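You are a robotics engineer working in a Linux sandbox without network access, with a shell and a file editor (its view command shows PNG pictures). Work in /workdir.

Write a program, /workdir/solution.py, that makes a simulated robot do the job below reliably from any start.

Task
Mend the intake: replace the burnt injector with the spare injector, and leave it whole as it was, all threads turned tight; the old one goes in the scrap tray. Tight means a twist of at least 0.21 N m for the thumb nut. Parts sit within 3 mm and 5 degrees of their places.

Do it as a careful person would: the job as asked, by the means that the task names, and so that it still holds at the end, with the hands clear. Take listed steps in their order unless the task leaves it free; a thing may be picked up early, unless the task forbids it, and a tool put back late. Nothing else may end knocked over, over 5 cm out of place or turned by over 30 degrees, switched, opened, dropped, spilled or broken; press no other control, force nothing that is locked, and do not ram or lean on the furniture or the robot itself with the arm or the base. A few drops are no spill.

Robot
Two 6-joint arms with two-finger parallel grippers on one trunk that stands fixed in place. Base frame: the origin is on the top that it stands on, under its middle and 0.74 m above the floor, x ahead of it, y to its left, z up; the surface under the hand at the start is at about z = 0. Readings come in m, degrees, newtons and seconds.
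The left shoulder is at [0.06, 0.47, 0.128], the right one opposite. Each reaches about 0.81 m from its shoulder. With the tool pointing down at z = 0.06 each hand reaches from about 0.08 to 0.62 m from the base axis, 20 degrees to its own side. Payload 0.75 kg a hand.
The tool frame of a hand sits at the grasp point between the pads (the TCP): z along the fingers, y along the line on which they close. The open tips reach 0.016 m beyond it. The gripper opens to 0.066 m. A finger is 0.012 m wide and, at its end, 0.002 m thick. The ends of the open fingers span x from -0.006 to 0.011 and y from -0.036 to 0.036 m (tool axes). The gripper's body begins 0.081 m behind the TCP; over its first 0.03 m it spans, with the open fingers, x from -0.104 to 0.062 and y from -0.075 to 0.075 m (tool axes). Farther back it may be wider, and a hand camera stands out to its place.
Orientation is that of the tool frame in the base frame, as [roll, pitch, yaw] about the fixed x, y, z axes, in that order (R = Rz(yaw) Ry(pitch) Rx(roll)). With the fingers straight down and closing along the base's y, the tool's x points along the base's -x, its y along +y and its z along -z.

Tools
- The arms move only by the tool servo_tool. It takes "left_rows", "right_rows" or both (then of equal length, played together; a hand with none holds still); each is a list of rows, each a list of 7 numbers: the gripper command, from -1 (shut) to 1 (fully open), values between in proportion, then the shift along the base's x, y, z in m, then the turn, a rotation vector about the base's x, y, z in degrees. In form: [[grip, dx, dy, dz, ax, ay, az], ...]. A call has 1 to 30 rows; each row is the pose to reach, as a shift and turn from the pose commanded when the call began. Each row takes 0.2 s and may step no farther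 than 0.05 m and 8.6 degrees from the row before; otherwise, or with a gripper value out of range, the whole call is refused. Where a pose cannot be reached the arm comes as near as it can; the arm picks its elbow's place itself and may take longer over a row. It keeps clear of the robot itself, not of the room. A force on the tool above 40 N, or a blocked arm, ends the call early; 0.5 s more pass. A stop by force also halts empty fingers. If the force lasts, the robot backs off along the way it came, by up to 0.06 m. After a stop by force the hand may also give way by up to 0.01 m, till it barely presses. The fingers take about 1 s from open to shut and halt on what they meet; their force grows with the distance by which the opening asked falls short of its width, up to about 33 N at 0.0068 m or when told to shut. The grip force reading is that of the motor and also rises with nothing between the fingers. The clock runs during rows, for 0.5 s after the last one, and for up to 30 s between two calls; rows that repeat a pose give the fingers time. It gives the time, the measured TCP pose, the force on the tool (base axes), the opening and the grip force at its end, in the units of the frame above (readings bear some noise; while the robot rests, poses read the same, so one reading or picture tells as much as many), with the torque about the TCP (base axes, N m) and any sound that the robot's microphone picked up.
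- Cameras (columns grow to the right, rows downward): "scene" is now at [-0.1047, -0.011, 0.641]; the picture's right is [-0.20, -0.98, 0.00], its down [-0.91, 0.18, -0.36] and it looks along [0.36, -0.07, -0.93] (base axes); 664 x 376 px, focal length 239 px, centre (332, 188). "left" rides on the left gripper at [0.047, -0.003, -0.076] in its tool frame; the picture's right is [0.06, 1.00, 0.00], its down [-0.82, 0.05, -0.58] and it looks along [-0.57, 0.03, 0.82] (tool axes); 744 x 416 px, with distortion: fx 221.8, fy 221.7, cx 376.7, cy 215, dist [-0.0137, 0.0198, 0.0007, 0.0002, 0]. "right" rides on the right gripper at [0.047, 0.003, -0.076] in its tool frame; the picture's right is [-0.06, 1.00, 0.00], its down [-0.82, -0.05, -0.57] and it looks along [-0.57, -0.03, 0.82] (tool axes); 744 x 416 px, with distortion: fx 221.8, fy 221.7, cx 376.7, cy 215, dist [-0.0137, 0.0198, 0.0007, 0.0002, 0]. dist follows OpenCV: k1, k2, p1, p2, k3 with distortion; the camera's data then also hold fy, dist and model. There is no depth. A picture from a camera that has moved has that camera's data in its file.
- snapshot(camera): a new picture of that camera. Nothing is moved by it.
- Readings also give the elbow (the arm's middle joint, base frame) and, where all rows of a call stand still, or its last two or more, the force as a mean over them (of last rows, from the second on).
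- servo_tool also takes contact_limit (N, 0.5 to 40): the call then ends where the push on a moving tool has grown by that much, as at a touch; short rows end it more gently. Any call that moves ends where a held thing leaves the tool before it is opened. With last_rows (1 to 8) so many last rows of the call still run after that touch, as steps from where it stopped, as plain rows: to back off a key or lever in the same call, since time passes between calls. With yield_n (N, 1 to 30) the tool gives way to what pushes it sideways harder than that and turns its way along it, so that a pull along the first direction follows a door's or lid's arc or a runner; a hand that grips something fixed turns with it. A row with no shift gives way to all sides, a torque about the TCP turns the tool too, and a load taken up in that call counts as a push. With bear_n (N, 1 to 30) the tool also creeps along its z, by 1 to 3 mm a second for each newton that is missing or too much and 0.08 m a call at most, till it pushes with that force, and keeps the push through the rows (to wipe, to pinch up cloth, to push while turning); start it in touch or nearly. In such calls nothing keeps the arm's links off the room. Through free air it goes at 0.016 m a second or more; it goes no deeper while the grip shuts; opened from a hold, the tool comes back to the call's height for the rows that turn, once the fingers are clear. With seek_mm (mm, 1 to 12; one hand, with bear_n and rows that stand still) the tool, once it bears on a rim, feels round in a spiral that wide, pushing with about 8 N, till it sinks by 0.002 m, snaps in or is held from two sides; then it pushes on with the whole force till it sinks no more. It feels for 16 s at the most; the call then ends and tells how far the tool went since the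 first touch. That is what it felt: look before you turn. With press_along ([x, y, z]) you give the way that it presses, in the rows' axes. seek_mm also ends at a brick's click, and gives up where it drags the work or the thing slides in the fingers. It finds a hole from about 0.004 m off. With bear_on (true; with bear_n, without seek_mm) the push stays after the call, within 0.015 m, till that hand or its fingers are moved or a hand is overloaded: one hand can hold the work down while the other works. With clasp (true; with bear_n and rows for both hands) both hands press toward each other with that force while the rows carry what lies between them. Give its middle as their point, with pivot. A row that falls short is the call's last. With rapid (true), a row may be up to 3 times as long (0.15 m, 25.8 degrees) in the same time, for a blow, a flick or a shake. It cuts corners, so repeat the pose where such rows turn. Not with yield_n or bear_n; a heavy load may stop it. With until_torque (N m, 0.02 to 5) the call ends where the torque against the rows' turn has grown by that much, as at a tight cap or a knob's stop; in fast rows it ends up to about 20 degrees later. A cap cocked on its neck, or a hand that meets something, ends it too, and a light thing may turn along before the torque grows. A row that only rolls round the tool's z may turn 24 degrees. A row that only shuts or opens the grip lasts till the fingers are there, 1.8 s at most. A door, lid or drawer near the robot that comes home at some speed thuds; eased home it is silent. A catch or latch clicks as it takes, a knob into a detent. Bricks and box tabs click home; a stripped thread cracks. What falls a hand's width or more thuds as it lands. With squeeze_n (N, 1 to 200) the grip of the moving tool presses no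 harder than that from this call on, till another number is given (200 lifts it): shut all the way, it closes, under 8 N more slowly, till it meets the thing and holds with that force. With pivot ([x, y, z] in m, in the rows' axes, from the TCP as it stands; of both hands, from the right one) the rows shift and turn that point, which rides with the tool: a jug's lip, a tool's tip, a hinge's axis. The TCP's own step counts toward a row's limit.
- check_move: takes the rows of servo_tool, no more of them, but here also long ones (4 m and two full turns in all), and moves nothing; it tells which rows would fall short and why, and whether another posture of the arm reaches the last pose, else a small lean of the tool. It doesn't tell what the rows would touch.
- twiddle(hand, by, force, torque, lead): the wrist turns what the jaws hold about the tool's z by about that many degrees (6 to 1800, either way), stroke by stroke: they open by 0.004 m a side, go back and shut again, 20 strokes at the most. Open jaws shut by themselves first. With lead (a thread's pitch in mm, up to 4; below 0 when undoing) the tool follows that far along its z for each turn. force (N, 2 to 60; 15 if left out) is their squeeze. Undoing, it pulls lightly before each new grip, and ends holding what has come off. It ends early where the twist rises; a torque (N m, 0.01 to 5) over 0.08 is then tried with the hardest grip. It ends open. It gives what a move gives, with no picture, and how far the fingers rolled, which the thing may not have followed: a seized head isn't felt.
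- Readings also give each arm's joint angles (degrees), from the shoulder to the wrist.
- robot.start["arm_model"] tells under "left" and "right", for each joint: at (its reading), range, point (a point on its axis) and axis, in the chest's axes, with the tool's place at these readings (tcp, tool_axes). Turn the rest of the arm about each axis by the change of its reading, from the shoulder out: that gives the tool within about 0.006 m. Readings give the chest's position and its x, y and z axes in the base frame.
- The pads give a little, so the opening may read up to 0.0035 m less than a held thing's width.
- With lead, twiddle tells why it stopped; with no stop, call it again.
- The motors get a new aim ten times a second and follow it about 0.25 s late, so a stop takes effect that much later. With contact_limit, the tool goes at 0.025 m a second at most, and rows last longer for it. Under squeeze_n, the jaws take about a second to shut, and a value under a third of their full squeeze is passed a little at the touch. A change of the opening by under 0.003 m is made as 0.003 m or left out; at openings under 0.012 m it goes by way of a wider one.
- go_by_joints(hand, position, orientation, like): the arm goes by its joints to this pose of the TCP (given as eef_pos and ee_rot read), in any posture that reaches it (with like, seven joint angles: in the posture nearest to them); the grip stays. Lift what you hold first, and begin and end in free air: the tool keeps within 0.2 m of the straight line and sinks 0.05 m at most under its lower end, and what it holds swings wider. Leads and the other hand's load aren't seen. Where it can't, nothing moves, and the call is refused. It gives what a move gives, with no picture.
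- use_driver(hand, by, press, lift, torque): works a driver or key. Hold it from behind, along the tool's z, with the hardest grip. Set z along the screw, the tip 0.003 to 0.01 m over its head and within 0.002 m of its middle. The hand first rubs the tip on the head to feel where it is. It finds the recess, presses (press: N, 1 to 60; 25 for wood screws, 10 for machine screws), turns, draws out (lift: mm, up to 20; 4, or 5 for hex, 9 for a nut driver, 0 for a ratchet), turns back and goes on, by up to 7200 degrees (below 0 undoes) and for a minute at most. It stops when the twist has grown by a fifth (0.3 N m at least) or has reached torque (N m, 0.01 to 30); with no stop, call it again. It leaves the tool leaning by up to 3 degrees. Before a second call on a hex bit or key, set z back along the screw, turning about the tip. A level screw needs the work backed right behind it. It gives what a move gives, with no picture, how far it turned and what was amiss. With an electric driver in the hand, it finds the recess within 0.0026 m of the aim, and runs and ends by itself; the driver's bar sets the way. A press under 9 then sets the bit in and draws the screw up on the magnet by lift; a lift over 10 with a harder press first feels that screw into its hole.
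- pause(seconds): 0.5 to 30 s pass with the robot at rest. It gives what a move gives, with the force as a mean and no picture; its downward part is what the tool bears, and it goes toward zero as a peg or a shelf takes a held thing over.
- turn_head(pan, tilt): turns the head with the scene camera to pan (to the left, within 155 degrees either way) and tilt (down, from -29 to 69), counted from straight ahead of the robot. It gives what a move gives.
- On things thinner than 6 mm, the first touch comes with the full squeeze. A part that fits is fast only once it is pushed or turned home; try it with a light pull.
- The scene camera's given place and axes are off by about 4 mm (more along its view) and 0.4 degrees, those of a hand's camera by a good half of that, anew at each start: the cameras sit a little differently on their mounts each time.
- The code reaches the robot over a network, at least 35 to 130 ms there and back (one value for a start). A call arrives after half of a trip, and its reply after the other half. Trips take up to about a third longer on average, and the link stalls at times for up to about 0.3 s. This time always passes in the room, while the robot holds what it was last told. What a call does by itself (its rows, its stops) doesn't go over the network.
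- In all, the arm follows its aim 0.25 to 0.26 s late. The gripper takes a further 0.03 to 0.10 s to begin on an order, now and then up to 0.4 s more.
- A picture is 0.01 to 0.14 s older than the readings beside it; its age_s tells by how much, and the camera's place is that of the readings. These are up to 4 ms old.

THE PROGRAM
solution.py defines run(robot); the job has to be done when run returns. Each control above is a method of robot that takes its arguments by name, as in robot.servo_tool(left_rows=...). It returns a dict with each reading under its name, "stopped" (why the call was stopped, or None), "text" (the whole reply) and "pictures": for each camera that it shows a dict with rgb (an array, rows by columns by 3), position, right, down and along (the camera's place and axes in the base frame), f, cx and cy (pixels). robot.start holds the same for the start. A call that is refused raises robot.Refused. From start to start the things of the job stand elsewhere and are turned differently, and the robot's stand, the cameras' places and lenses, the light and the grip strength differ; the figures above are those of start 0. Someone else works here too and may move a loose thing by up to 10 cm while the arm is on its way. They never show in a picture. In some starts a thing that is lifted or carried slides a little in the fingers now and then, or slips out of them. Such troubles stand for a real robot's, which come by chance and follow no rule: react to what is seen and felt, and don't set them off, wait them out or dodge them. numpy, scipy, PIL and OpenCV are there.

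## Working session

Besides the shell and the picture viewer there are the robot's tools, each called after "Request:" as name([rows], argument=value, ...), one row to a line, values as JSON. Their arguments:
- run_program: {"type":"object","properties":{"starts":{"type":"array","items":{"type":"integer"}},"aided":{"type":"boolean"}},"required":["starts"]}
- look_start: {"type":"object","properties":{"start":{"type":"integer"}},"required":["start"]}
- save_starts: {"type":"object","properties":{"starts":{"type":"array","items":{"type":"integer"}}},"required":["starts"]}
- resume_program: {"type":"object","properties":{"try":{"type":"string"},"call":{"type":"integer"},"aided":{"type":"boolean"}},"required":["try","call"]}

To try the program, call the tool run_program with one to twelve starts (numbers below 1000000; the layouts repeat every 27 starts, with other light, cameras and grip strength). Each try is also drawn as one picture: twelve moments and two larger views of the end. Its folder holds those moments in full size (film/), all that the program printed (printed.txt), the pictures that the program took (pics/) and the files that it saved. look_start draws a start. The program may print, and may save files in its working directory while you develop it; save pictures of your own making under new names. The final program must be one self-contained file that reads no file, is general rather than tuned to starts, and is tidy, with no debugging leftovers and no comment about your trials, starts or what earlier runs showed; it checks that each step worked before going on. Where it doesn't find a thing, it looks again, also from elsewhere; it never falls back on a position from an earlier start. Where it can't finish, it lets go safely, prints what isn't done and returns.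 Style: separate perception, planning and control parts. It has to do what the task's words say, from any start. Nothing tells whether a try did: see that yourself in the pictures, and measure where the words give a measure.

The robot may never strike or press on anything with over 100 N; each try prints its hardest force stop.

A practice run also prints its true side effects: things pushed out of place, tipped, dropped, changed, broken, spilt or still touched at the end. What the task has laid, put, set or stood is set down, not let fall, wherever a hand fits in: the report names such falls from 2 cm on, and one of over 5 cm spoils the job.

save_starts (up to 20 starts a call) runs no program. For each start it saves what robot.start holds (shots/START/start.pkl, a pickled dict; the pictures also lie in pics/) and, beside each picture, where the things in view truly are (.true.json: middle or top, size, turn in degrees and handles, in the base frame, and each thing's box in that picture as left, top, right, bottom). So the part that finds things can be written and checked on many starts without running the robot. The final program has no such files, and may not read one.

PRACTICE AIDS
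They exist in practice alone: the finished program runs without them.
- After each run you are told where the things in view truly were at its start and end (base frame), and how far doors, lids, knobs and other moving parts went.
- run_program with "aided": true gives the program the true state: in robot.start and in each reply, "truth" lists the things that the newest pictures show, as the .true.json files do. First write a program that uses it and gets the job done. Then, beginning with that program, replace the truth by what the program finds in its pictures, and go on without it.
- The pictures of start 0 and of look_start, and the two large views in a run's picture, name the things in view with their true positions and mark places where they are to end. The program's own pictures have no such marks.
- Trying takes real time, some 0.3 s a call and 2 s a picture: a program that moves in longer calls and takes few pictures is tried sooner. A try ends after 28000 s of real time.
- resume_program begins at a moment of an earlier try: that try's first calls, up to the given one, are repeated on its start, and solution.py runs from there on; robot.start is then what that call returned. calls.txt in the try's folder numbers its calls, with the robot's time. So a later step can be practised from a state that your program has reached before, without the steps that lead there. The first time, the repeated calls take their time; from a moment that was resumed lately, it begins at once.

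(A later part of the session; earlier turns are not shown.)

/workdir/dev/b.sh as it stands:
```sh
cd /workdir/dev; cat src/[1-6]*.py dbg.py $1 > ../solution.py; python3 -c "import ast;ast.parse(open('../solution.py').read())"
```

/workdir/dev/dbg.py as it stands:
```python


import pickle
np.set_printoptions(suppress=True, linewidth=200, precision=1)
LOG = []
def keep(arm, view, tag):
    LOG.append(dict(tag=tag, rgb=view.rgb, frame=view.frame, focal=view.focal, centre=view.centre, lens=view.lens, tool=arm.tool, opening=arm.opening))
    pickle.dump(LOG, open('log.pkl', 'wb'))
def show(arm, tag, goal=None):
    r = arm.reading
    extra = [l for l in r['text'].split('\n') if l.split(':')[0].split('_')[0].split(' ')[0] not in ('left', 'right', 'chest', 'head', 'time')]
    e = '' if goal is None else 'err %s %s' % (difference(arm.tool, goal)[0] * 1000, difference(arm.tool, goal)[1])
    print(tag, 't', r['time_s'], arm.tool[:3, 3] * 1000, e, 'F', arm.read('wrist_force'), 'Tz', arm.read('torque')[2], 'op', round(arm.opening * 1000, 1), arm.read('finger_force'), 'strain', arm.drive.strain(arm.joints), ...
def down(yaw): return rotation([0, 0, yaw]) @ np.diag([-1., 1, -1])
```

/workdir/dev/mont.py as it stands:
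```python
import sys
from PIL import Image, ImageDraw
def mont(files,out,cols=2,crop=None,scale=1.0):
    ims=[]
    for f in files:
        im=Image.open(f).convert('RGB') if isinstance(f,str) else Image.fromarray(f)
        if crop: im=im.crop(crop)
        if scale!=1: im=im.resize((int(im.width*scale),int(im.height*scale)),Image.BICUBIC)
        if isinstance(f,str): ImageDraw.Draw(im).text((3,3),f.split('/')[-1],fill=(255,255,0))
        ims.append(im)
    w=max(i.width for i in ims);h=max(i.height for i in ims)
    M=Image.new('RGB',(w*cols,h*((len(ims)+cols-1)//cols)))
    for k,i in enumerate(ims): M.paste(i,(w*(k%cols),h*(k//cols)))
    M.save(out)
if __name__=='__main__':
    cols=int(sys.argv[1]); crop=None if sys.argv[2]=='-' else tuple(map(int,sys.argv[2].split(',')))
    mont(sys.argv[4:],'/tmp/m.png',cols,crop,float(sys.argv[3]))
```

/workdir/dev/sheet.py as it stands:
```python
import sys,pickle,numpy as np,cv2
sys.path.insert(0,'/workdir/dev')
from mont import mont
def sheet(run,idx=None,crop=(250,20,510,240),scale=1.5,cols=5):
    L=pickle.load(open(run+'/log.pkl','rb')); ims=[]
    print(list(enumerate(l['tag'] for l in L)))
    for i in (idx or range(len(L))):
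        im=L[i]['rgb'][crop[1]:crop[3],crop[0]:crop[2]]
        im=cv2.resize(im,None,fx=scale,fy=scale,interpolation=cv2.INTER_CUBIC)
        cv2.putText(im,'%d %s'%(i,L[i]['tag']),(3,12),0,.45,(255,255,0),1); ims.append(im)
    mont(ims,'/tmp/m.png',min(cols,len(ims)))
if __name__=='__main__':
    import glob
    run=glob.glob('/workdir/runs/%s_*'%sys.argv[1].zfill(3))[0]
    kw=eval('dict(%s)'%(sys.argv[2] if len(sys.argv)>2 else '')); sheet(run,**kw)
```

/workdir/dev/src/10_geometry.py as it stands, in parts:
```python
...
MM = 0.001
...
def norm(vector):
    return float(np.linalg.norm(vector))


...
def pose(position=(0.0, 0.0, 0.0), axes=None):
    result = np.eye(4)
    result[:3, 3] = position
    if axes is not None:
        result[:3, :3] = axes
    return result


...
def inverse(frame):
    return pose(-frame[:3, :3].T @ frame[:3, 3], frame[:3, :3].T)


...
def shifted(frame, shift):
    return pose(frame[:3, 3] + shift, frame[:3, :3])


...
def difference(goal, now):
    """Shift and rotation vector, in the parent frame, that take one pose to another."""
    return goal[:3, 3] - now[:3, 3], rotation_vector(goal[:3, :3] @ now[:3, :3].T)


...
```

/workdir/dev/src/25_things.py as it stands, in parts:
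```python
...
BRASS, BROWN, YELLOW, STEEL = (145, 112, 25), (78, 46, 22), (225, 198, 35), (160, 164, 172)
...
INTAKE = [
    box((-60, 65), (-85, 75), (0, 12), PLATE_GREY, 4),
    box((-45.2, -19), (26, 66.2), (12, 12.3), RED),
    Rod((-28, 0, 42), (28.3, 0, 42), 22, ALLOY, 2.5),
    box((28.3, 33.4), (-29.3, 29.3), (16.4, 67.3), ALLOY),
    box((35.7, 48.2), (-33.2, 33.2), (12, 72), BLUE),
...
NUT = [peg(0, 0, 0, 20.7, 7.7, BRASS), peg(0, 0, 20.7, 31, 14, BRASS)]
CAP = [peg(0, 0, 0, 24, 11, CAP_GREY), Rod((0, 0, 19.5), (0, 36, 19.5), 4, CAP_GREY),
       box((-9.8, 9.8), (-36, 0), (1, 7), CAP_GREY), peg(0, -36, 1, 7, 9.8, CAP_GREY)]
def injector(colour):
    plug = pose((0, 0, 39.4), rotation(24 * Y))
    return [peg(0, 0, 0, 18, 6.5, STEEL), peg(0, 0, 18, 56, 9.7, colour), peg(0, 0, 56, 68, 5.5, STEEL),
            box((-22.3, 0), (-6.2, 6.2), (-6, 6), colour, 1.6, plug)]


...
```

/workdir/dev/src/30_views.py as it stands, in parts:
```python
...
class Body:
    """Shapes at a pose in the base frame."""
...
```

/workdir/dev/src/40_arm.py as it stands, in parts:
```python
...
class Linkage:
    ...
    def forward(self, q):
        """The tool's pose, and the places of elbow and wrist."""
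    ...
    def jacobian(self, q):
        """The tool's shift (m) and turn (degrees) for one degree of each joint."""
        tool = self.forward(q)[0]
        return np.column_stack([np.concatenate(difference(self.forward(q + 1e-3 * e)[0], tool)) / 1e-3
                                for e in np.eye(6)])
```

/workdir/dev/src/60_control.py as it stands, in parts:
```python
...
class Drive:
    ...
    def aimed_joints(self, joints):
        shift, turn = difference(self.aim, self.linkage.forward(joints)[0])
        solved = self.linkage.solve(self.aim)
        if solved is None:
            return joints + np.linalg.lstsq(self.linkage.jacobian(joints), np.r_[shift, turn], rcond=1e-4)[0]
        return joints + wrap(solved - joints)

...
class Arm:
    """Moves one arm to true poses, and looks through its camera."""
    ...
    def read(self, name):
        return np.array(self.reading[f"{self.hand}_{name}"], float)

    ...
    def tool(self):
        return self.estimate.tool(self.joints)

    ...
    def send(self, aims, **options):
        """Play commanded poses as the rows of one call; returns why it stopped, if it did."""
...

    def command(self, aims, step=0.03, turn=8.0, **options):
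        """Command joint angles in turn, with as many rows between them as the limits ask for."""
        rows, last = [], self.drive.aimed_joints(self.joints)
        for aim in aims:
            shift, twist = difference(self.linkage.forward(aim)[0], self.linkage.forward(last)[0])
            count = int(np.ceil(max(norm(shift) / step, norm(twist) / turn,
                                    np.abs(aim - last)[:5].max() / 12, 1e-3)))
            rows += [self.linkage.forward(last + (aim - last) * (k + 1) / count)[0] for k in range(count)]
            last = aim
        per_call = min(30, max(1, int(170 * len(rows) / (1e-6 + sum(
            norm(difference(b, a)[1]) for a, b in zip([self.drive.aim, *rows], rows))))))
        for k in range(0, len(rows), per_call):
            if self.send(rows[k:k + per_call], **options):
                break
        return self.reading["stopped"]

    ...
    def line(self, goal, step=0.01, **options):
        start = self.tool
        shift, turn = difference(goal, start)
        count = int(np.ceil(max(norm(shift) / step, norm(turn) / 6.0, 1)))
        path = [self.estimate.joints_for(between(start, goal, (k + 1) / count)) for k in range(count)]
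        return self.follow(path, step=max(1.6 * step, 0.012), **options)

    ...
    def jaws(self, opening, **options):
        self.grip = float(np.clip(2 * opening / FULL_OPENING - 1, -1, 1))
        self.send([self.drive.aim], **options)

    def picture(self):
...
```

```bash
cd /workdir; cat runs/011_start4/printed.txt | grep -v settle | cut -c1-200 | head -60; python3 dev/sheet.py 11 'idx=[2,3,4,5,6,7,8,10,11,12],scale=1.5,crop=(250,20,510,300)'
```

```text
look 0.69 690 [0.1 7.6 3.8] [0.6 3.3 0.9]
look 0.55 771 [ 0.1 -1.1 -0.5] [-0.2 -0.6 -0. ]
down t 17.4 [120.2  13.8 162.7] err [ 0.2 -0.2  0.7] [-0.3 -0.1  0. ] F [-0.6 -5.6  0. ] Tz 0.03 op 40.0 0.0 strain [-0.2 -0.6  0.2  0.2  0.1 -0.4]  
turned t 21.9 [121.   15.2 163.4]  F [-0.3 -6.   1. ] Tz -0.07 op 26.2 33.1 strain [-0.1 -0.4  0.1  0.  -0.   0.8]  
0 rise 0.0 [ -1.6   3.9 -16.2] [([0.12, 0.014, 0.144], 176.0, 0)]
turned t 33.2 [120.8  14.7 163. ]  F [0.2 7.  0.1] Tz -0.1 op 26.2 32.9 strain [ 0.3  0.6 -0.1 -0.  -0.4  0.6]  
1 rise 0.0 [ -0.6   4.6 -14.8] [([0.12, 0.014, 0.145], 86.0, 0)]
turned t 43.9 [120.6  14.6 166.2]  F [ 0.6 -2.9  0.8] Tz -0.07 op 26.2 33.2 strain [ 0.2 -0.4 -0.1 -0.  -0.2  0.8]  
2 rise 0.0 [ -0.4   2.7 -16.7] [([0.12, 0.014, 0.146], -5.0, 0)]
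turned t 55.5 [121.1  15.1 163. ]  F [0.9 1.  7.6] Tz -0.1 op 26.2 32.9 strain [ 0.4  0.6  0.3  0.2 -0.3  0.8]  
3 rise 0.0 [  0.7  -0.3 -12.3] [([0.12, 0.014, 0.146], -95.0, 0)]
turned t 67.5 [121.   14.4 166.2]  F [-0.3 -3.   7.6] Tz -0.07 op 26.2 33.0 strain [ 0.2  0.4  0.2  0.3 -0.1  0.7]  
4 rise 0.0 [  0.4   1.6 -14.2] [([0.12, 0.014, 0.147], 174.0, 0)]
turned t 79.3 [120.9  14.8 166.5]  F [-0.8  6.2  4.4] Tz -0.1 op 26.2 33.2 strain [-0.1  0.5 -0.1 -0.  -0.4  0.8]  
5 rise 0.0 [ -0.9   1.7 -11.5] [([0.12, 0.014, 0.148], 84.0, 0)]
turned t 91.1 [121.   14.6 166.3]  F [ 1.5 -2.9  4.4] Tz -0.11 op 26.2 33.3 strain [ 0.3  0.1  0.2  0.2 -0.1  0.3]  
6 rise -0.0 [ -0.1   1.2 -15.9] [([0.12, 0.014, 0.149], -6.0, 0)]
turned t 102.9 [121.1  15.  166.6]  F [-1.   4.2  5.9] Tz -0.09 op 26.2 33.1 strain [-0.   0.6 -0.2 -0.1 -0.5  0.6]  
7 rise 0.0 [ -0.3   3.9 -14.7] [([0.12, 0.014, 0.149], -97.0, 0)]
turned t 114.4 [120.5  14.7 167.3]  F [ 1.4 -8.3  1.1] Tz -0.04 op 26.2 33.1 strain [ 0.3 -0.5 -0.1  0.1  0.3  0.7]  
8 rise 2.3 [ 1.2 -0.3 -4.3] [([0.12, 0.015, 0.152], 173.0, 0)]
turned t 126.8 [121.1  14.2 168.1]  F [-1.5  3.5  0. ] Tz -0.08 op 26.2 32.6 strain [-0.2  0.5 -0.4 -0.  -0.1  0.5]  
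9 rise 6.0 [-0.7  2.3 -2.8] [([0.12, 0.014, 0.156], 85.0, 0)]
look 0.66 408 [-0.4 -0.9  0.1] [-0.5  0.2 -0. ]
up t 129.5 [120.7  13.9 185.6]  F [-0.8  0.3 -4.1] Tz -0.07 op 26.2 32.8 strain [-0.1 -0.8 -0.5 -0.   0.   0.2]  
look 0.61 449 [-0.2  0.  -0.1] [-0.2 -0.  -0. ]
[([0.12, 0.014, 0.167], 85.0, 0)]
look 0.69 539 [-0.9  1.1  0.2] [0.2 0.3 0.2]
[0.3 0.7 0.5 0.1 0.1 0.3] [-0.  -0.3 -1.   0.1 -0.4  0.1]
look 0.78 310 [0.9 0.4 0.3] [ 0.2 -0.1 -0.3]
look 0.81 253 [-0.   0.3  0.1] [-0.1  0.3 -0.1]
hover t 143.2 [120.3 240.3  55.9] err [ 0.3 -0.3 -0.8] [ 0.2  0.1 -0.1] F [ 0.1  3.7 -1.6] Tz -0.03 op 26.2 33.3 strain [ 0.3  0.4 -0.4 -0.2  0.1  0.3]  
[([0.12, 0.239, 0.037], -31.0, 0)]
in t 144.0 [119.6 239.9  53.7] err [-0.4 -0.7  1.1] [-0.  -0.  -0.1] F [1.1 0.  5.7] Tz 0.07 op 26.2 33.2 strain [ 0.1  0.6  0.7 -0.1 -0.4  0.2]  
[([0.12, 0.239, 0.035], -31.0, 0)]
in t 144.9 [120.  240.5  48.5] err [-0.  -0.1 -0.2] [ 0.1 -0.  -0.3] F [ 0.3 -0.1  1.8] Tz 0.02 op 26.2 32.7 strain [-0.3  0.5  0.5  0.  -0.1 -0. ]  
[([0.12, 0.239, 0.03], -31.0, 0)]
in t 145.7 [119.8 240.6  44.3] err [-0.2  0.  -0.3] [-0.1 -0.  -0.1] F [0.9 0.7 1.6] Tz -0.1 op 26.2 33.6 strain [-0.3  0.6  0.4  0.1  0.   0.3]  
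[([0.12, 0.24, 0.026], -31.0, 0)]
in t 146.5 [119.8 240.6  40.5] err [-0.2  0.  -0.2] [ 0.   0.  -0.1] F [-0.7 -1.1  1.5] Tz -0.05 op 26.2 32.8 strain [-0.3  0.5  0.4  0.1 -0.1  0.3]  
[([0.12, 0.24, 0.022], -31.0, 0)]
in t 147.2 [120.  240.5  38.2] err [-0.  -0.1  1.6] [-0.1  0.1  0. ] F [ 0.1  1.3 13.8] Tz -0.07 op 26.2 33.0 strain [-0.2  0.8  0.6 -0.  -0.5  0.3]  
[([0.12, 0.24, 0.02], -30.0, 0)]
in t 148.2 [119.9 240.5  38.1] err [-0.1 -0.1  5.4] [-0.3 -0.   0.1] F [-1.   6.6 28.5] Tz 0.0 op 26.2 33.0 strain [ 0.2  1.6  0.8 -0.2 -1.2  0.2]  
[([0.12, 0.24, 0.02], -30.0, 0)]
look 0.82 221 [ 0.1 -0.1 -0.6] [0.1 0.3 0. ]
look 0.7 359 [ 0.3 -0.  -0.4] [ 0.2  0.1 -0.2]
[([0.12, 0.239, 0.02], -30.0, 0)]
look 0.62 583 [-0.1  1.1  0.1] [ 0.2 -0.  -0.1]
look 0.52 577 [-0.  -0.8  0.2] [-0.1 -0.1  0. ]
atcap t 166.8 [119.8  51.7 143.4] err [-0.2 -0.3  0.4] [-0.1  0.1 -0.2] F [ 0.5  0.3 -3. ] Tz -0.07 op 36.2 0.1 strain [-0.2 -0.5 -0.3 -0.1 -0.1  0.3]  
shut t 167.8 [119.8  50.8 143.4] err [-0.2 -1.2  0.4] [-0.3 -0.  -0.2] F [-0.2 -1.4  0.2] Tz -0.05 op 20.5 32.6 strain [-0.2 -0.6 -0.3 -0.1  0.1  0.2]  
pull t 168.5 [120.1  50.6 145. ] err [ 0.3 -0.2  1.6] [-0.  0. -0.] F [-0.3  0.5 -1.3] Tz -0.08 op 20.5 33.5 strain [-0.2 -0.6 -0.3 -0.1  0.1  0.3]  
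pull t 169.3 [119.7  51.1 145.8] err [-0.1  0.3  2.4] [0.2 0.1 0.1] F [-0.5 -0.7 -1.4] Tz -0.01 op 20.5 32.8 strain [ 0.  -0.7 -0.4 -0.2  0.1  0.2]  
pull t 170.1 [120.   50.7 147.5] err [ 0.2 -0.1  4.1] [0.1 0.1 0.1] F [ 0.2  0.9 -2.9] Tz 0.02 op 20.5 33.0 strain [ 0.2 -0.7 -0.5 -0.2  0.2  0.1]  
pull t 170.8 [119.9  51.1 148.7] err [0.  0.3 5.3] [0.2 0.1 0. ] F [ 1.  -0.8 -3.8] Tz -0.02 op 20.5 32.9 strain [ 0.3 -0.7 -0.6 -0.2  0.3  0.2]  
pull t 171.6 [120.   51.1 151.1] err [0.1 0.3 7.7] [0.1 0.1 0. ] F [-0.6 -1.5 -3.6] Tz 0.02 op 20.5 33.1 strain [ 0.3 -0.6 -0.6 -0.2  0.3  0.3]  
pull t 172.3 [119.9  51.3 153.5] err [ 0.1  0.5 10.1] [0.1 0.1 0.1] F [-0.6  0.6 -3.2] Tz 0.01 op 20.5 32.9 strain [ 0.3 -0.6 -0.6 -0.2  0.3  0.2]  
[([0.12, 0.045, 0.143], -90.0, 1)] [([0.113, 0.05, 0.1], -90.0, 0)]
look 0.61 432 [-0.1  0.1 -0.1] [ 0.   0.  -0.1]
[(0, 'high'), (1, 'n0'), (2, 'off'), (3, 'up'), (4, 'up'), (5, 'rest'), (6, 'rest'), (7, 'in'), (8, 'left'), (9, 'cap'), (10, 'cap'), (11, 'capoff'), (12, 'capoff')]
```

View /tmp/m.png

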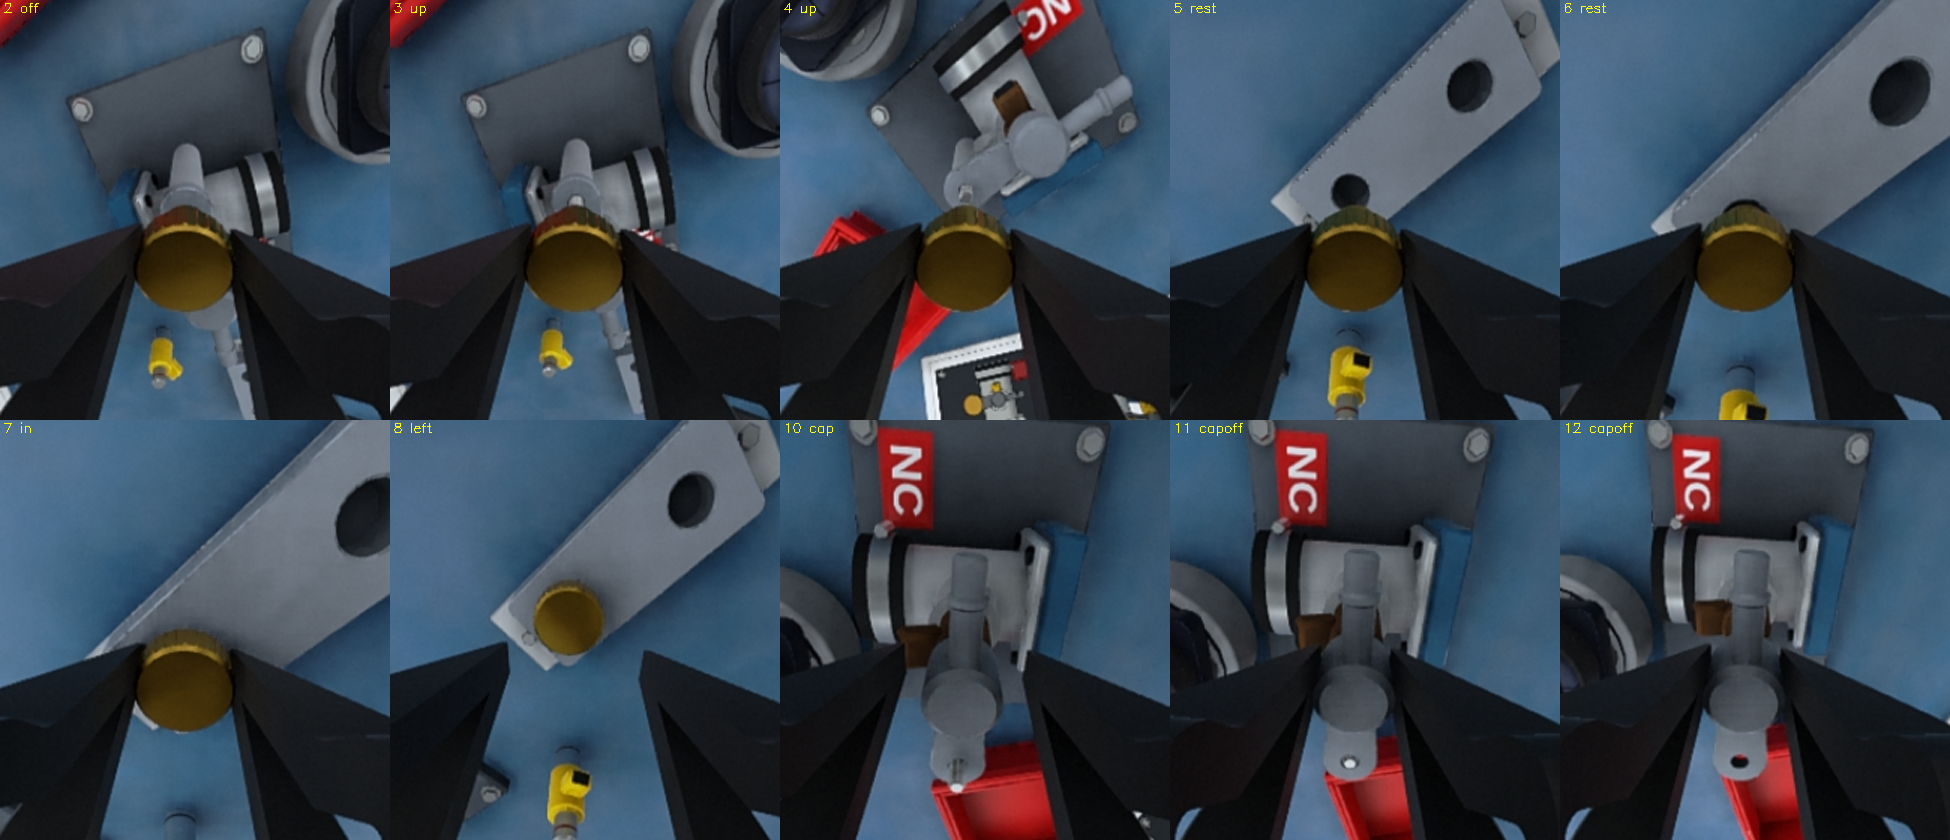

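```bash
cd /workdir/dev; cat > e8.py <<'E'
def run(robot):
    F=pose((.12,.05,0)); a=Arm(robot,'left',F[:3,3])
    intake=Body(INTAKE,F); nut=Body(NUT,F@pose((0,-.036,.128))); cap=Body(CAP,F@pose((0,0,.121))); old=Body(injector(BROWN),F@pose((0,0,.066)))
    S=[]; send=a.send
    def logged(aims,**o):
        before=a.drive.aim.copy(); r=send(aims,**o); S.append(dict(q=a.joints,before=before,aim=aims[-1].copy(),F=a.read('wrist_force'),T=a.read('torque'),stop=r,held=a.held is not None,t=a.reading['time_s'])); pickle.dump(S,open('s.pkl','wb')); return r
    a.send=logged
    a.picture()
    def at(p,yaw): return F@pose(p,down(yaw))
    def look(L,tag): keep(a,a.look(L),tag)
    def tr(n): return [(t['centre'],t['yaw'],t['tilt']) for t in a.reading.get('truth',[]) if n in t['name']]
    def roll(by): a.command([a.drive.aimed_joints(a.joints)+[0,0,0,0,0,by]],turn=20)
    def settle(g): a.settle(g,1*MM,.6,2)
    def lower(g,n,step=.003,lim=.002):
        for k in range(n):
            g=shifted(g,-step*Z); a.line(g,.1,free=False); show(a,'in',g)
            if a.tool[2,3]-g[2,3]>lim: break
    L=[intake,nut,cap,old]
    a.line(at((0,0,.26),-45),.03); look(L,'high')
    g=at((0,-.036,.19),-200); a.line(g); look(L,'n0'); settle(g); a.jaws(.04)
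    g=at((0,-.036,.162),-200); a.line(g,.006); settle(g)
    for k in range(10):
        a.jaws(0); roll(270)
        if k==9: break
        a.jaws(.038); g=shifted(g,.00075*Z); roll(-270); settle(g)
    a.held=Body(NUT,inverse(a.tool)@shifted(nut.frame,.007*Z))
    a.line(shifted(a.tool,.03*Z)); roll(-110); look([intake,cap,old],'up'); print(tr('nut'))
    a.line(at((0,.19,.2),-45),.03)
    a.line(at((0,.19,.09),-45),.02); look([intake,cap,old],'rest')
    h=a.held.frame[2,3]
    g=at((0,.19,.024+h),-45); a.line(g); settle(g); lower(g,7)
    a.jaws(.04); a.held=None; a.line(shifted(a.tool,.05*Z)); print(tr('nut'))
    # cap
    a.line(at((0,.15,.2),-90),.03); a.line(at((0,0,.18),-90),.03); look([intake,cap,old],'cap'); a.jaws(.036)
    g=at((0,.002,.143),-90); a.line(g,.006); settle(g); a.jaws(0)
    a.held=Body(CAP,inverse(a.tool)@cap.frame); g=a.tool
    a.line(shifted(g,.04*Z),.005); look([intake,old],'capoff')
    a.line(at((-.08,.2,.18),-90),.03); g=at((-.08,.2,.03),-90); a.line(g,.02); look([intake,old],'park'); lower(g,5)
    a.jaws(.036); a.held=None; a.line(shifted(a.tool,.04*Z)); look([intake,old],'parked'); print(tr('cap'))
    a.line(at((-.08,.2,.19),-90),.03)
    for yaw in (-180,-90,0):
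        a.line(at((0,0,.17),yaw),.03); look([intake,old],'old%d'%yaw)
    g=at((0,0,.122),0); a.line(g,.006); settle(g); look([intake,old],'atold'); a.jaws(0); show(a,'shut',g)
    a.held=Body(old.shapes,inverse(a.tool)@old.frame); g=a.tool
    for k in range(14):
        a.line(shifted(g,.002*(k+1)*Z),.1,free=False); show(a,'pull',g); print(tr('burnt'))
        if a.tool[2,3]-g[2,3]>.016: break
    a.line(shifted(g,.04*Z)); look([intake],'oldout'); print(tr('burnt'))
    a.line(at((0,.1,.2),-45),.03); g=at((0,.25,.085),-45); a.line(shifted(g,.1*Z),.03); a.line(g,.02); look([intake],'rest2'); settle(g); lower(g,9)
    a.jaws(.036); a.held=None; a.line(shifted(a.tool,.04*Z)); look([intake],'parked'); print(tr('burnt'))
    a.line(shifted(a.tool,.08*Z),.03)
    for yaw in (-180,-90,0):
        a.line(at((0,0,.16),yaw),.03); look([intake],'bore%d'%yaw)
    for yaw in (0,-90,-180):
        a.line(at((.068,.128,.16),yaw),.03); a.line(at((.068,.128,.1),yaw),.03); look([intake],'spare%d'%yaw)
E
sh b.sh e8.py
```

```text
(no output)
```

Request:
run_program(starts=[4], aided=true)

```text
start 4: the program crashed; ended at 15 s after 11 calls; force stops 0; side effects: intake nut is still touched; picture: runs/012_start4/film.png
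truly, at the start (base frame, m): spare injector middle [0.188, 0.178, 0.034], turned -153.0 degrees; fuel cap middle [0.12, 0.045, 0.133], turned -90.0 degrees; thumb nut middle [0.12, 0.014, 0.143], turned -90.0 degrees; burnt injector middle [0.113, 0.05, 0.1], turned -90.0 degrees; intake scrap top [0.179, -0.149, 0.004], turned -74.0 degrees; injector change leaflet middle [0.43, 0.01, 0.133], turned -106.0 degrees
truly, at the end (base frame, m): spare injector middle [0.188, 0.178, 0.034], turned -153.0 degrees; fuel cap middle [0.12, 0.045, 0.133], turned -90.0 degrees; thumb nut middle [0.12, 0.014, 0.143], turned -90.0 degrees; burnt injector middle [0.113, 0.05, 0.1], turned -90.0 degrees; intake scrap top [0.179, -0.149, 0.004], turned -74.0 degrees; scrap tray middle [0.179, -0.149, 0.023], turned -74.0 degrees; injector change leaflet middle [0.43, 0.01, 0.133], turned -106.0 degrees
look 0.69 687 [0.5 7.5 4.1] [0.6 3.3 1. ]
look 0.55 766 [-0.3 -1.  -0.9] [-0.2 -0.6 -0.1]
  settle 0 [-0.6  0.1  2.8] [-0.2  0.5 -0. ]
  settle 1 [ 0.1 -1.  -1.1] [-0.6  0.2  0.3]
Traceback (most recent call last):
  File "solution.py", line 798, in run
    a.jaws(0); roll(270)
               ~~~~^^^^^
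  File "solution.py", line 787, in roll
    def roll(by): a.command([a.drive.aimed_joints(a.joints)+[0,0,0,0,0,by]],turn=20)
                  ~~~~~~~~~^^^^^^^^^^^^^^^^^^^^^^^^^^^^^^^^^^^^^^^^^^^^^^^^^^^^^^^^^
  File "solution.py", line 696, in command
    if self.send(rows[k:k + per_call], **options):
       ~~~~~~~~~^^^^^^^^^^^^^^^^^^^^^^^^^^^^^^^^^
  File "solution.py", line 781, in logged
    before=a.drive.aim.copy(); r=send(aims,**o); S.append(dict(q=a.joints,before=before,aim=aims[-1].copy(),F=a.read('wrist_force'),T=a.read('torque'),stop=r,held=a.held is not None,t=a.reading['time_s'])); pickle.dump(S,open('s.pkl','wb')); return r
                                 ~~~~^^^^^^^^^^
  File "solution.py", line 678, in send
    self.reading = self.robot.servo_tool(**{f"{self.hand}_rows": rows}, **options)
                   ~~~~~~~~~~~~~~~~~~~~~^^^^^^^^^^^^^^^^^^^^^^^^^^^^^^^^^^^^^^^^^^
Refused: row 1 steps farther than a row can; nothing moved
```

```bash
cd /workdir/dev; python3 - <<'E'
s=open('src/60_control.py').read()
old=s[s.index("            shift, twist = difference(self.linkage.forward(aim)[0]"):s.index("            rows += [self.linkage.forward(last")]
new='''            shift, twist = np.split(self.linkage.jacobian((aim + last) / 2) @ (aim - last), 2)
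            rolling = np.abs(aim - last)[:5].max() < 1e-6
            count = int(np.ceil(max(norm(shift) / step, norm(twist) / (22.5 if rolling else turn),
                                    np.abs(aim - last)[:5].max() / 12, 1e-3)))
'''
s=s.replace(old,new).replace("turn=8.0","turn=7.0")
open('src/60_control.py','w').write(s)
E
sed -i 's/,turn=20)/)/' e8.py; sh b.sh e8.py
```

```text
(no output)
```

Request:
run_program(starts=[4], aided=true)

```text
start 4: the program ran to its end; ended at 232 s after 169 calls; force stops 0; side effects: none; picture: runs/013_start4/film.png
truly, at the start (base frame, m): spare injector middle [0.188, 0.178, 0.034], turned -153.0 degrees; fuel cap middle [0.12, 0.045, 0.133], turned -90.0 degrees; thumb nut middle [0.12, 0.014, 0.143], turned -90.0 degrees; burnt injector middle [0.113, 0.05, 0.1], turned -90.0 degrees; intake scrap top [0.179, -0.149, 0.004], turned -74.0 degrees; injector change leaflet middle [0.43, 0.01, 0.133], turned -106.0 degrees
truly, at the end (base frame, m): spare injector middle [0.188, 0.178, 0.034], turned -153.0 degrees; fuel cap middle [0.041, 0.242, 0.012], turned -90.0 degrees; thumb nut middle [0.12, 0.24, 0.02], turned -33.0 degrees; burnt injector middle [0.114, 0.304, 0.038], turned -127.0 degrees; intake scrap top [0.179, -0.149, 0.004], turned -74.0 degrees; injector change leaflet middle [0.43, 0.01, 0.133], turned -106.0 degrees; scrap tray middle [0.179, -0.149, 0.023], turned -74.0 degrees
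 -0.2  0.2  0.3]  
[([0.113, 0.049, 0.112], -90.0, 1)]
pull t 181.8 [120.1  48.6 134.6] err [-0.  -0.9 13.8] [ 0.1  0.1 -0. ] F [ 0.1 -0.1 -3.4] Tz 0.0 op 18.1 32.9 strain [ 0.3 -0.9 -0.3 -0.2  0.2  0.3]  
[([0.113, 0.049, 0.114], -90.0, 1)]
pull t 182.6 [119.9  49.3 136.7] err [-0.2 -0.2 15.9] [ 0.2  0.1 -0. ] F [-0.4 -1.3 -3.3] Tz 0.04 op 18.1 33.4 strain [ 0.3 -0.8 -0.4 -0.2  0.1  0.3]  
[([0.113, 0.05, 0.116], -90.0, 1)]
pull t 183.3 [119.8  49.3 138.1] err [-0.3 -0.2 17.3] [0.2 0.1 0. ] F [ 0.  -0.5 -2.9] Tz 0.02 op 18.1 33.0 strain [ 0.2 -0.9 -0.5 -0.2  0.2  0.2]  
[([0.113, 0.05, 0.118], -90.0, 1)]
look 0.71 846 [-0.3 -0.2 -0.1] [-0.1  0.   0. ]
[([0.113, 0.049, 0.138], -90.0, 1)]
look 0.65 234 [ 0.8  0.6 -0.3] [-0.  -0.2 -0.1]
  settle 0 [-2.2 -3.1  1.3] [-0.9  0.1 -0.3]
in t 193.3 [118.9 299.9  81.4] err [-1.1 -0.1 -0.6] [ 0.   0.1 -0.2] F [ 1.1 -0.1  2.4] Tz 0.03 op 17.9 32.7 strain [ 0.   0.4  0.3 -0.  -0.  -0.2]  
in t 194.1 [119.6 300.3  78.2] err [-0.4  0.3 -0.8] [ 0.2  0.2 -0.3] F [ 0.5 -0.8  2.4] Tz 0.05 op 17.9 33.3 strain [-0.2  0.2  0.4 -0.2 -0.1  0.6]  
in t 195.0 [120.2 300.3  75.8] err [ 0.2  0.3 -0.2] [0.4 0.  0. ] F [ 0.1 -0.4  3.1] Tz -0.02 op 17.9 33.1 strain [-0.1  0.2  0.5  0.  -0.4  0.1]  
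in t 195.8 [119.9 300.1  73.1] err [-0.1  0.1  0.1] [ 0.  -0.1 -0.3] F [-0.2 -1.1  2.1] Tz 0.03 op 17.9 32.6 strain [-0.4  0.5  0.4  0.2 -0.2 -0.1]  
in t 196.5 [120.  299.9  69.6] err [-0.  -0.1 -0.4] [0.2 0.  0.1] F [ 0.3 -0.2  2.2] Tz -0.04 op 17.9 33.0 strain [-0.3  0.2  0.5  0.1 -0.2  0.1]  
in t 197.3 [119.8 299.8  66.7] err [-0.2 -0.2 -0.3] [ 0.   0.  -0.3] F [-0.5 -0.5  2.4] Tz 0.04 op 17.9 32.6 strain [-0.3  0.3  0.4  0.1 -0.1 -0. ]  
in t 198.1 [119.9 300.   63.9] err [-0.1 -0.  -0.1] [ 0.3  0.1 -0.2] F [ 0.2 -0.7  1.9] Tz -0.01 op 17.9 33.5 strain [-0.3  0.2  0.5  0.1 -0.3  0.4]  
in t 198.8 [120.  299.8  60.7] err [ 0.  -0.2 -0.3] [0.2 0.1 0.2] F [ 0.4 -0.9  2.6] Tz 0.01 op 17.9 33.0 strain [-0.2  0.1  0.5  0.  -0.2  0.1]  
in t 199.6 [120.  299.8  59.2] err [-0.  -0.2  1.2] [ 0.1  0.1 -0.3] F [-2.3  3.6 12.4] Tz 0.14 op 17.9 33.4 strain [ 0.1  0.5  0.6 -0.2 -0.5  0.2]  
look 0.65 241 [ 0.   0.1 -0.4] [ 0.   0.1 -0.1]
[([0.114, 0.304, 0.038], -127.0, 0)]
look 0.59 902 [ 0.8 -0.3 -0.3] [-0.1 -0.3  0.1]
look 0.7 577 [-0.3  0.6  0.2] [-0.   0.1 -0.3]
look 0.65 962 [-0.7 -0.9 -0. ] [-0.2  0.2  0. ]
look 0.61 456 [0.3 0.2 0.7] [-0.3  0.2 -0. ]
look 0.44 456 [ 0.8  0.8 -0. ] [ 0.1  0.1 -0. ]
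look 0.61 377 [0.9 0.1 0.9] [-0.2 -0.7 -0.1]
```

```bash
cd /workdir; cat runs/013_start4/printed.txt | grep -E "^(pull|shut)" | cut -c1-130 | head -5; python3 dev/sheet.py 13 'idx=[6,7,8,9,10,11,12,13,15,16,17,18,19,20,21],scale=1.45,crop=(250,40,510,300)'
```

```text
shut t 175.6 [120.1  49.5 120.8] err [ 0.1 -0.5 -1.2] [ 0.2 -0.  -0.1] F [-2.   3.6  0.2] Tz 0.07 op 18.1 33.0 strain [-0.   0.5 -
pull t 176.4 [120.1  49.4 122.8] err [-0.  -0.1  2. ] [ 0.1  0.  -0. ] F [-0.7 -1.9 -2.4] Tz 0.05 op 18.1 33.6 strain [-0.  -0.7 -
pull t 177.2 [120.2  48.8 123.5] err [ 0.1 -0.7  2.7] [-0.  0. -0.] F [-0.8 -0.2 -3.3] Tz 0.02 op 18.1 32.9 strain [-0.1 -0.8 -0.4
pull t 177.9 [119.8  49.5 124.6] err [-0.2  0.   3.8] [ 0.1  0.1 -0. ] F [ 0.5 -0.6 -2.9] Tz 0.05 op 18.1 33.3 strain [-0.1 -0.8 -
pull t 178.7 [120.1  49.6 126.6] err [0.  0.  5.8] [0.1 0.1 0. ] F [ 0.4  0.  -3. ] Tz 0.05 op 18.1 33.0 strain [ 0.1 -0.8 -0.6 -0
[(0, 'high'), (1, 'n0'), (2, 'up'), (3, 'rest'), (4, 'cap'), (5, 'capoff'), (6, 'park'), (7, 'parked'), (8, 'old-180'), (9, 'old-90'), (10, 'old0'), (11, 'atold'), (12, 'oldout'), (13, 'rest2'), (14, 'parked'), (15, 'bore-180'), (16, 'bore-90'), (17, 'bore0'), (18, 'spare0'), (19, 'spare-90'), (20, 'spare-180')]Traceback (most recent call last):
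  File "/workdir/dev/sheet.py", line 15, in <module>
    kw=eval('dict(%s)'%(sys.argv[2] if len(sys.argv)>2 else '')); sheet(run,**kw)
                                                                  ~~~~~^^^^^^^^^^
  File "/workdir/dev/sheet.py", line 8, in sheet
    im=L[i]['rgb'][crop[1]:crop[3],crop[0]:crop[2]]
       ~^^^
IndexError: list index out of range
```

View /tmp/m.png

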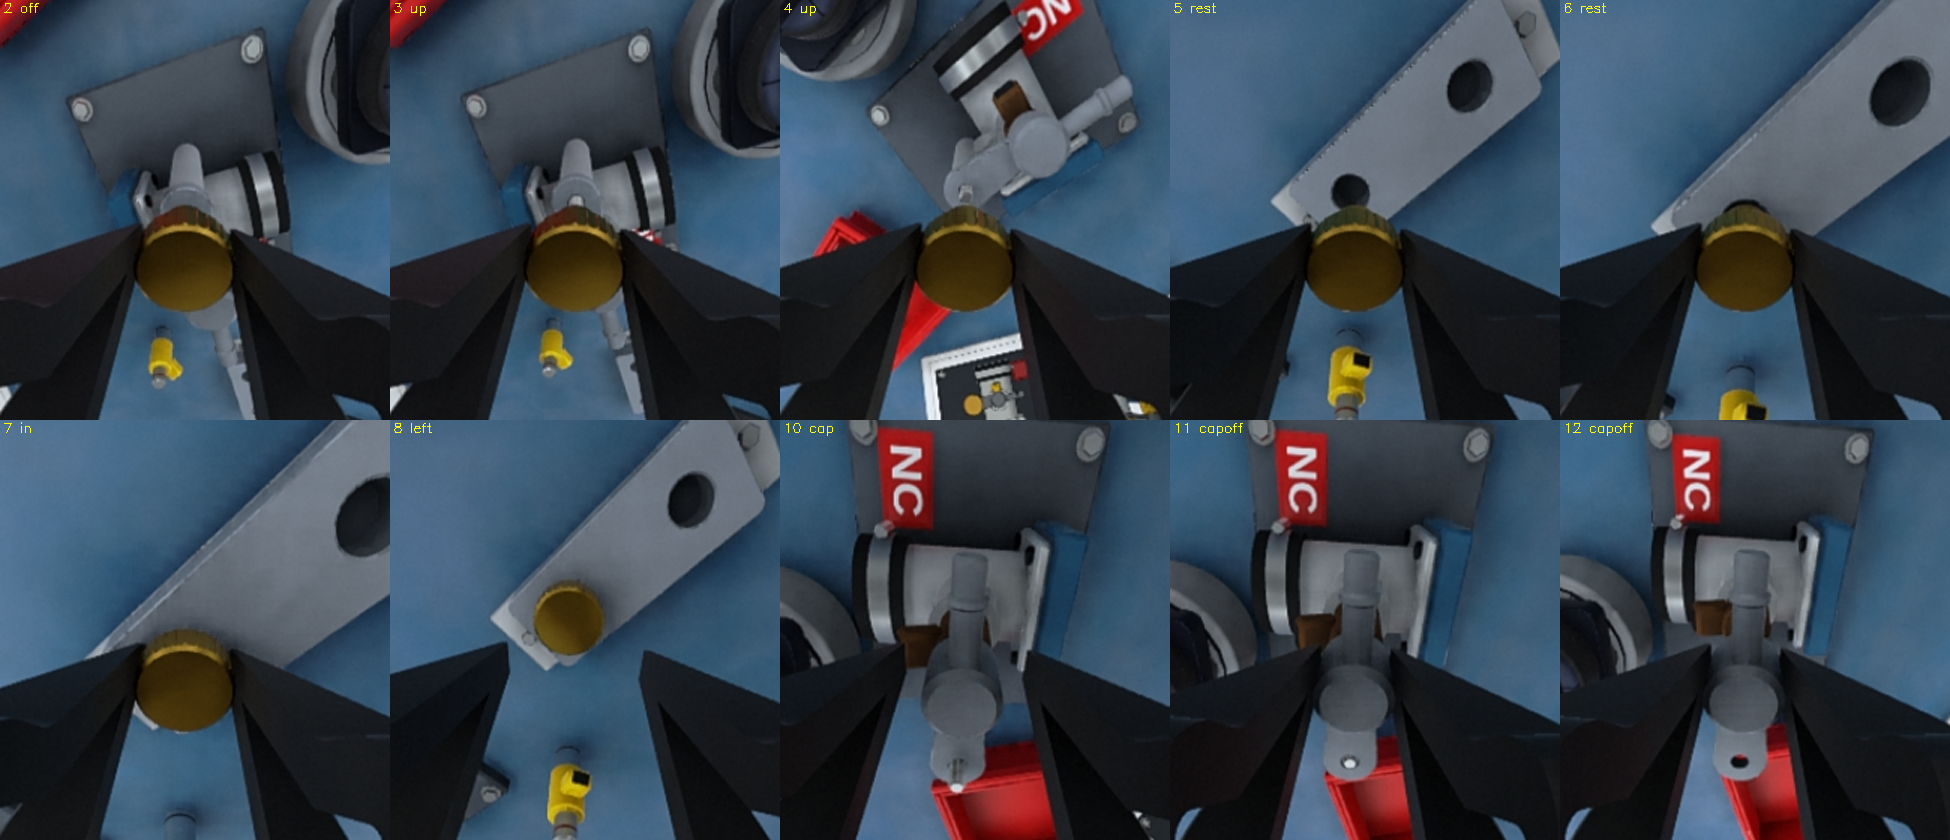

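```bash
cd /workdir; python3 dev/sheet.py 13 'idx=[6,7,8,9,10,11,12,13,15,16,17,18,19,20],scale=1.4,crop=(260,60,500,320),cols=5' >/dev/null
```

```text
(no output)
```

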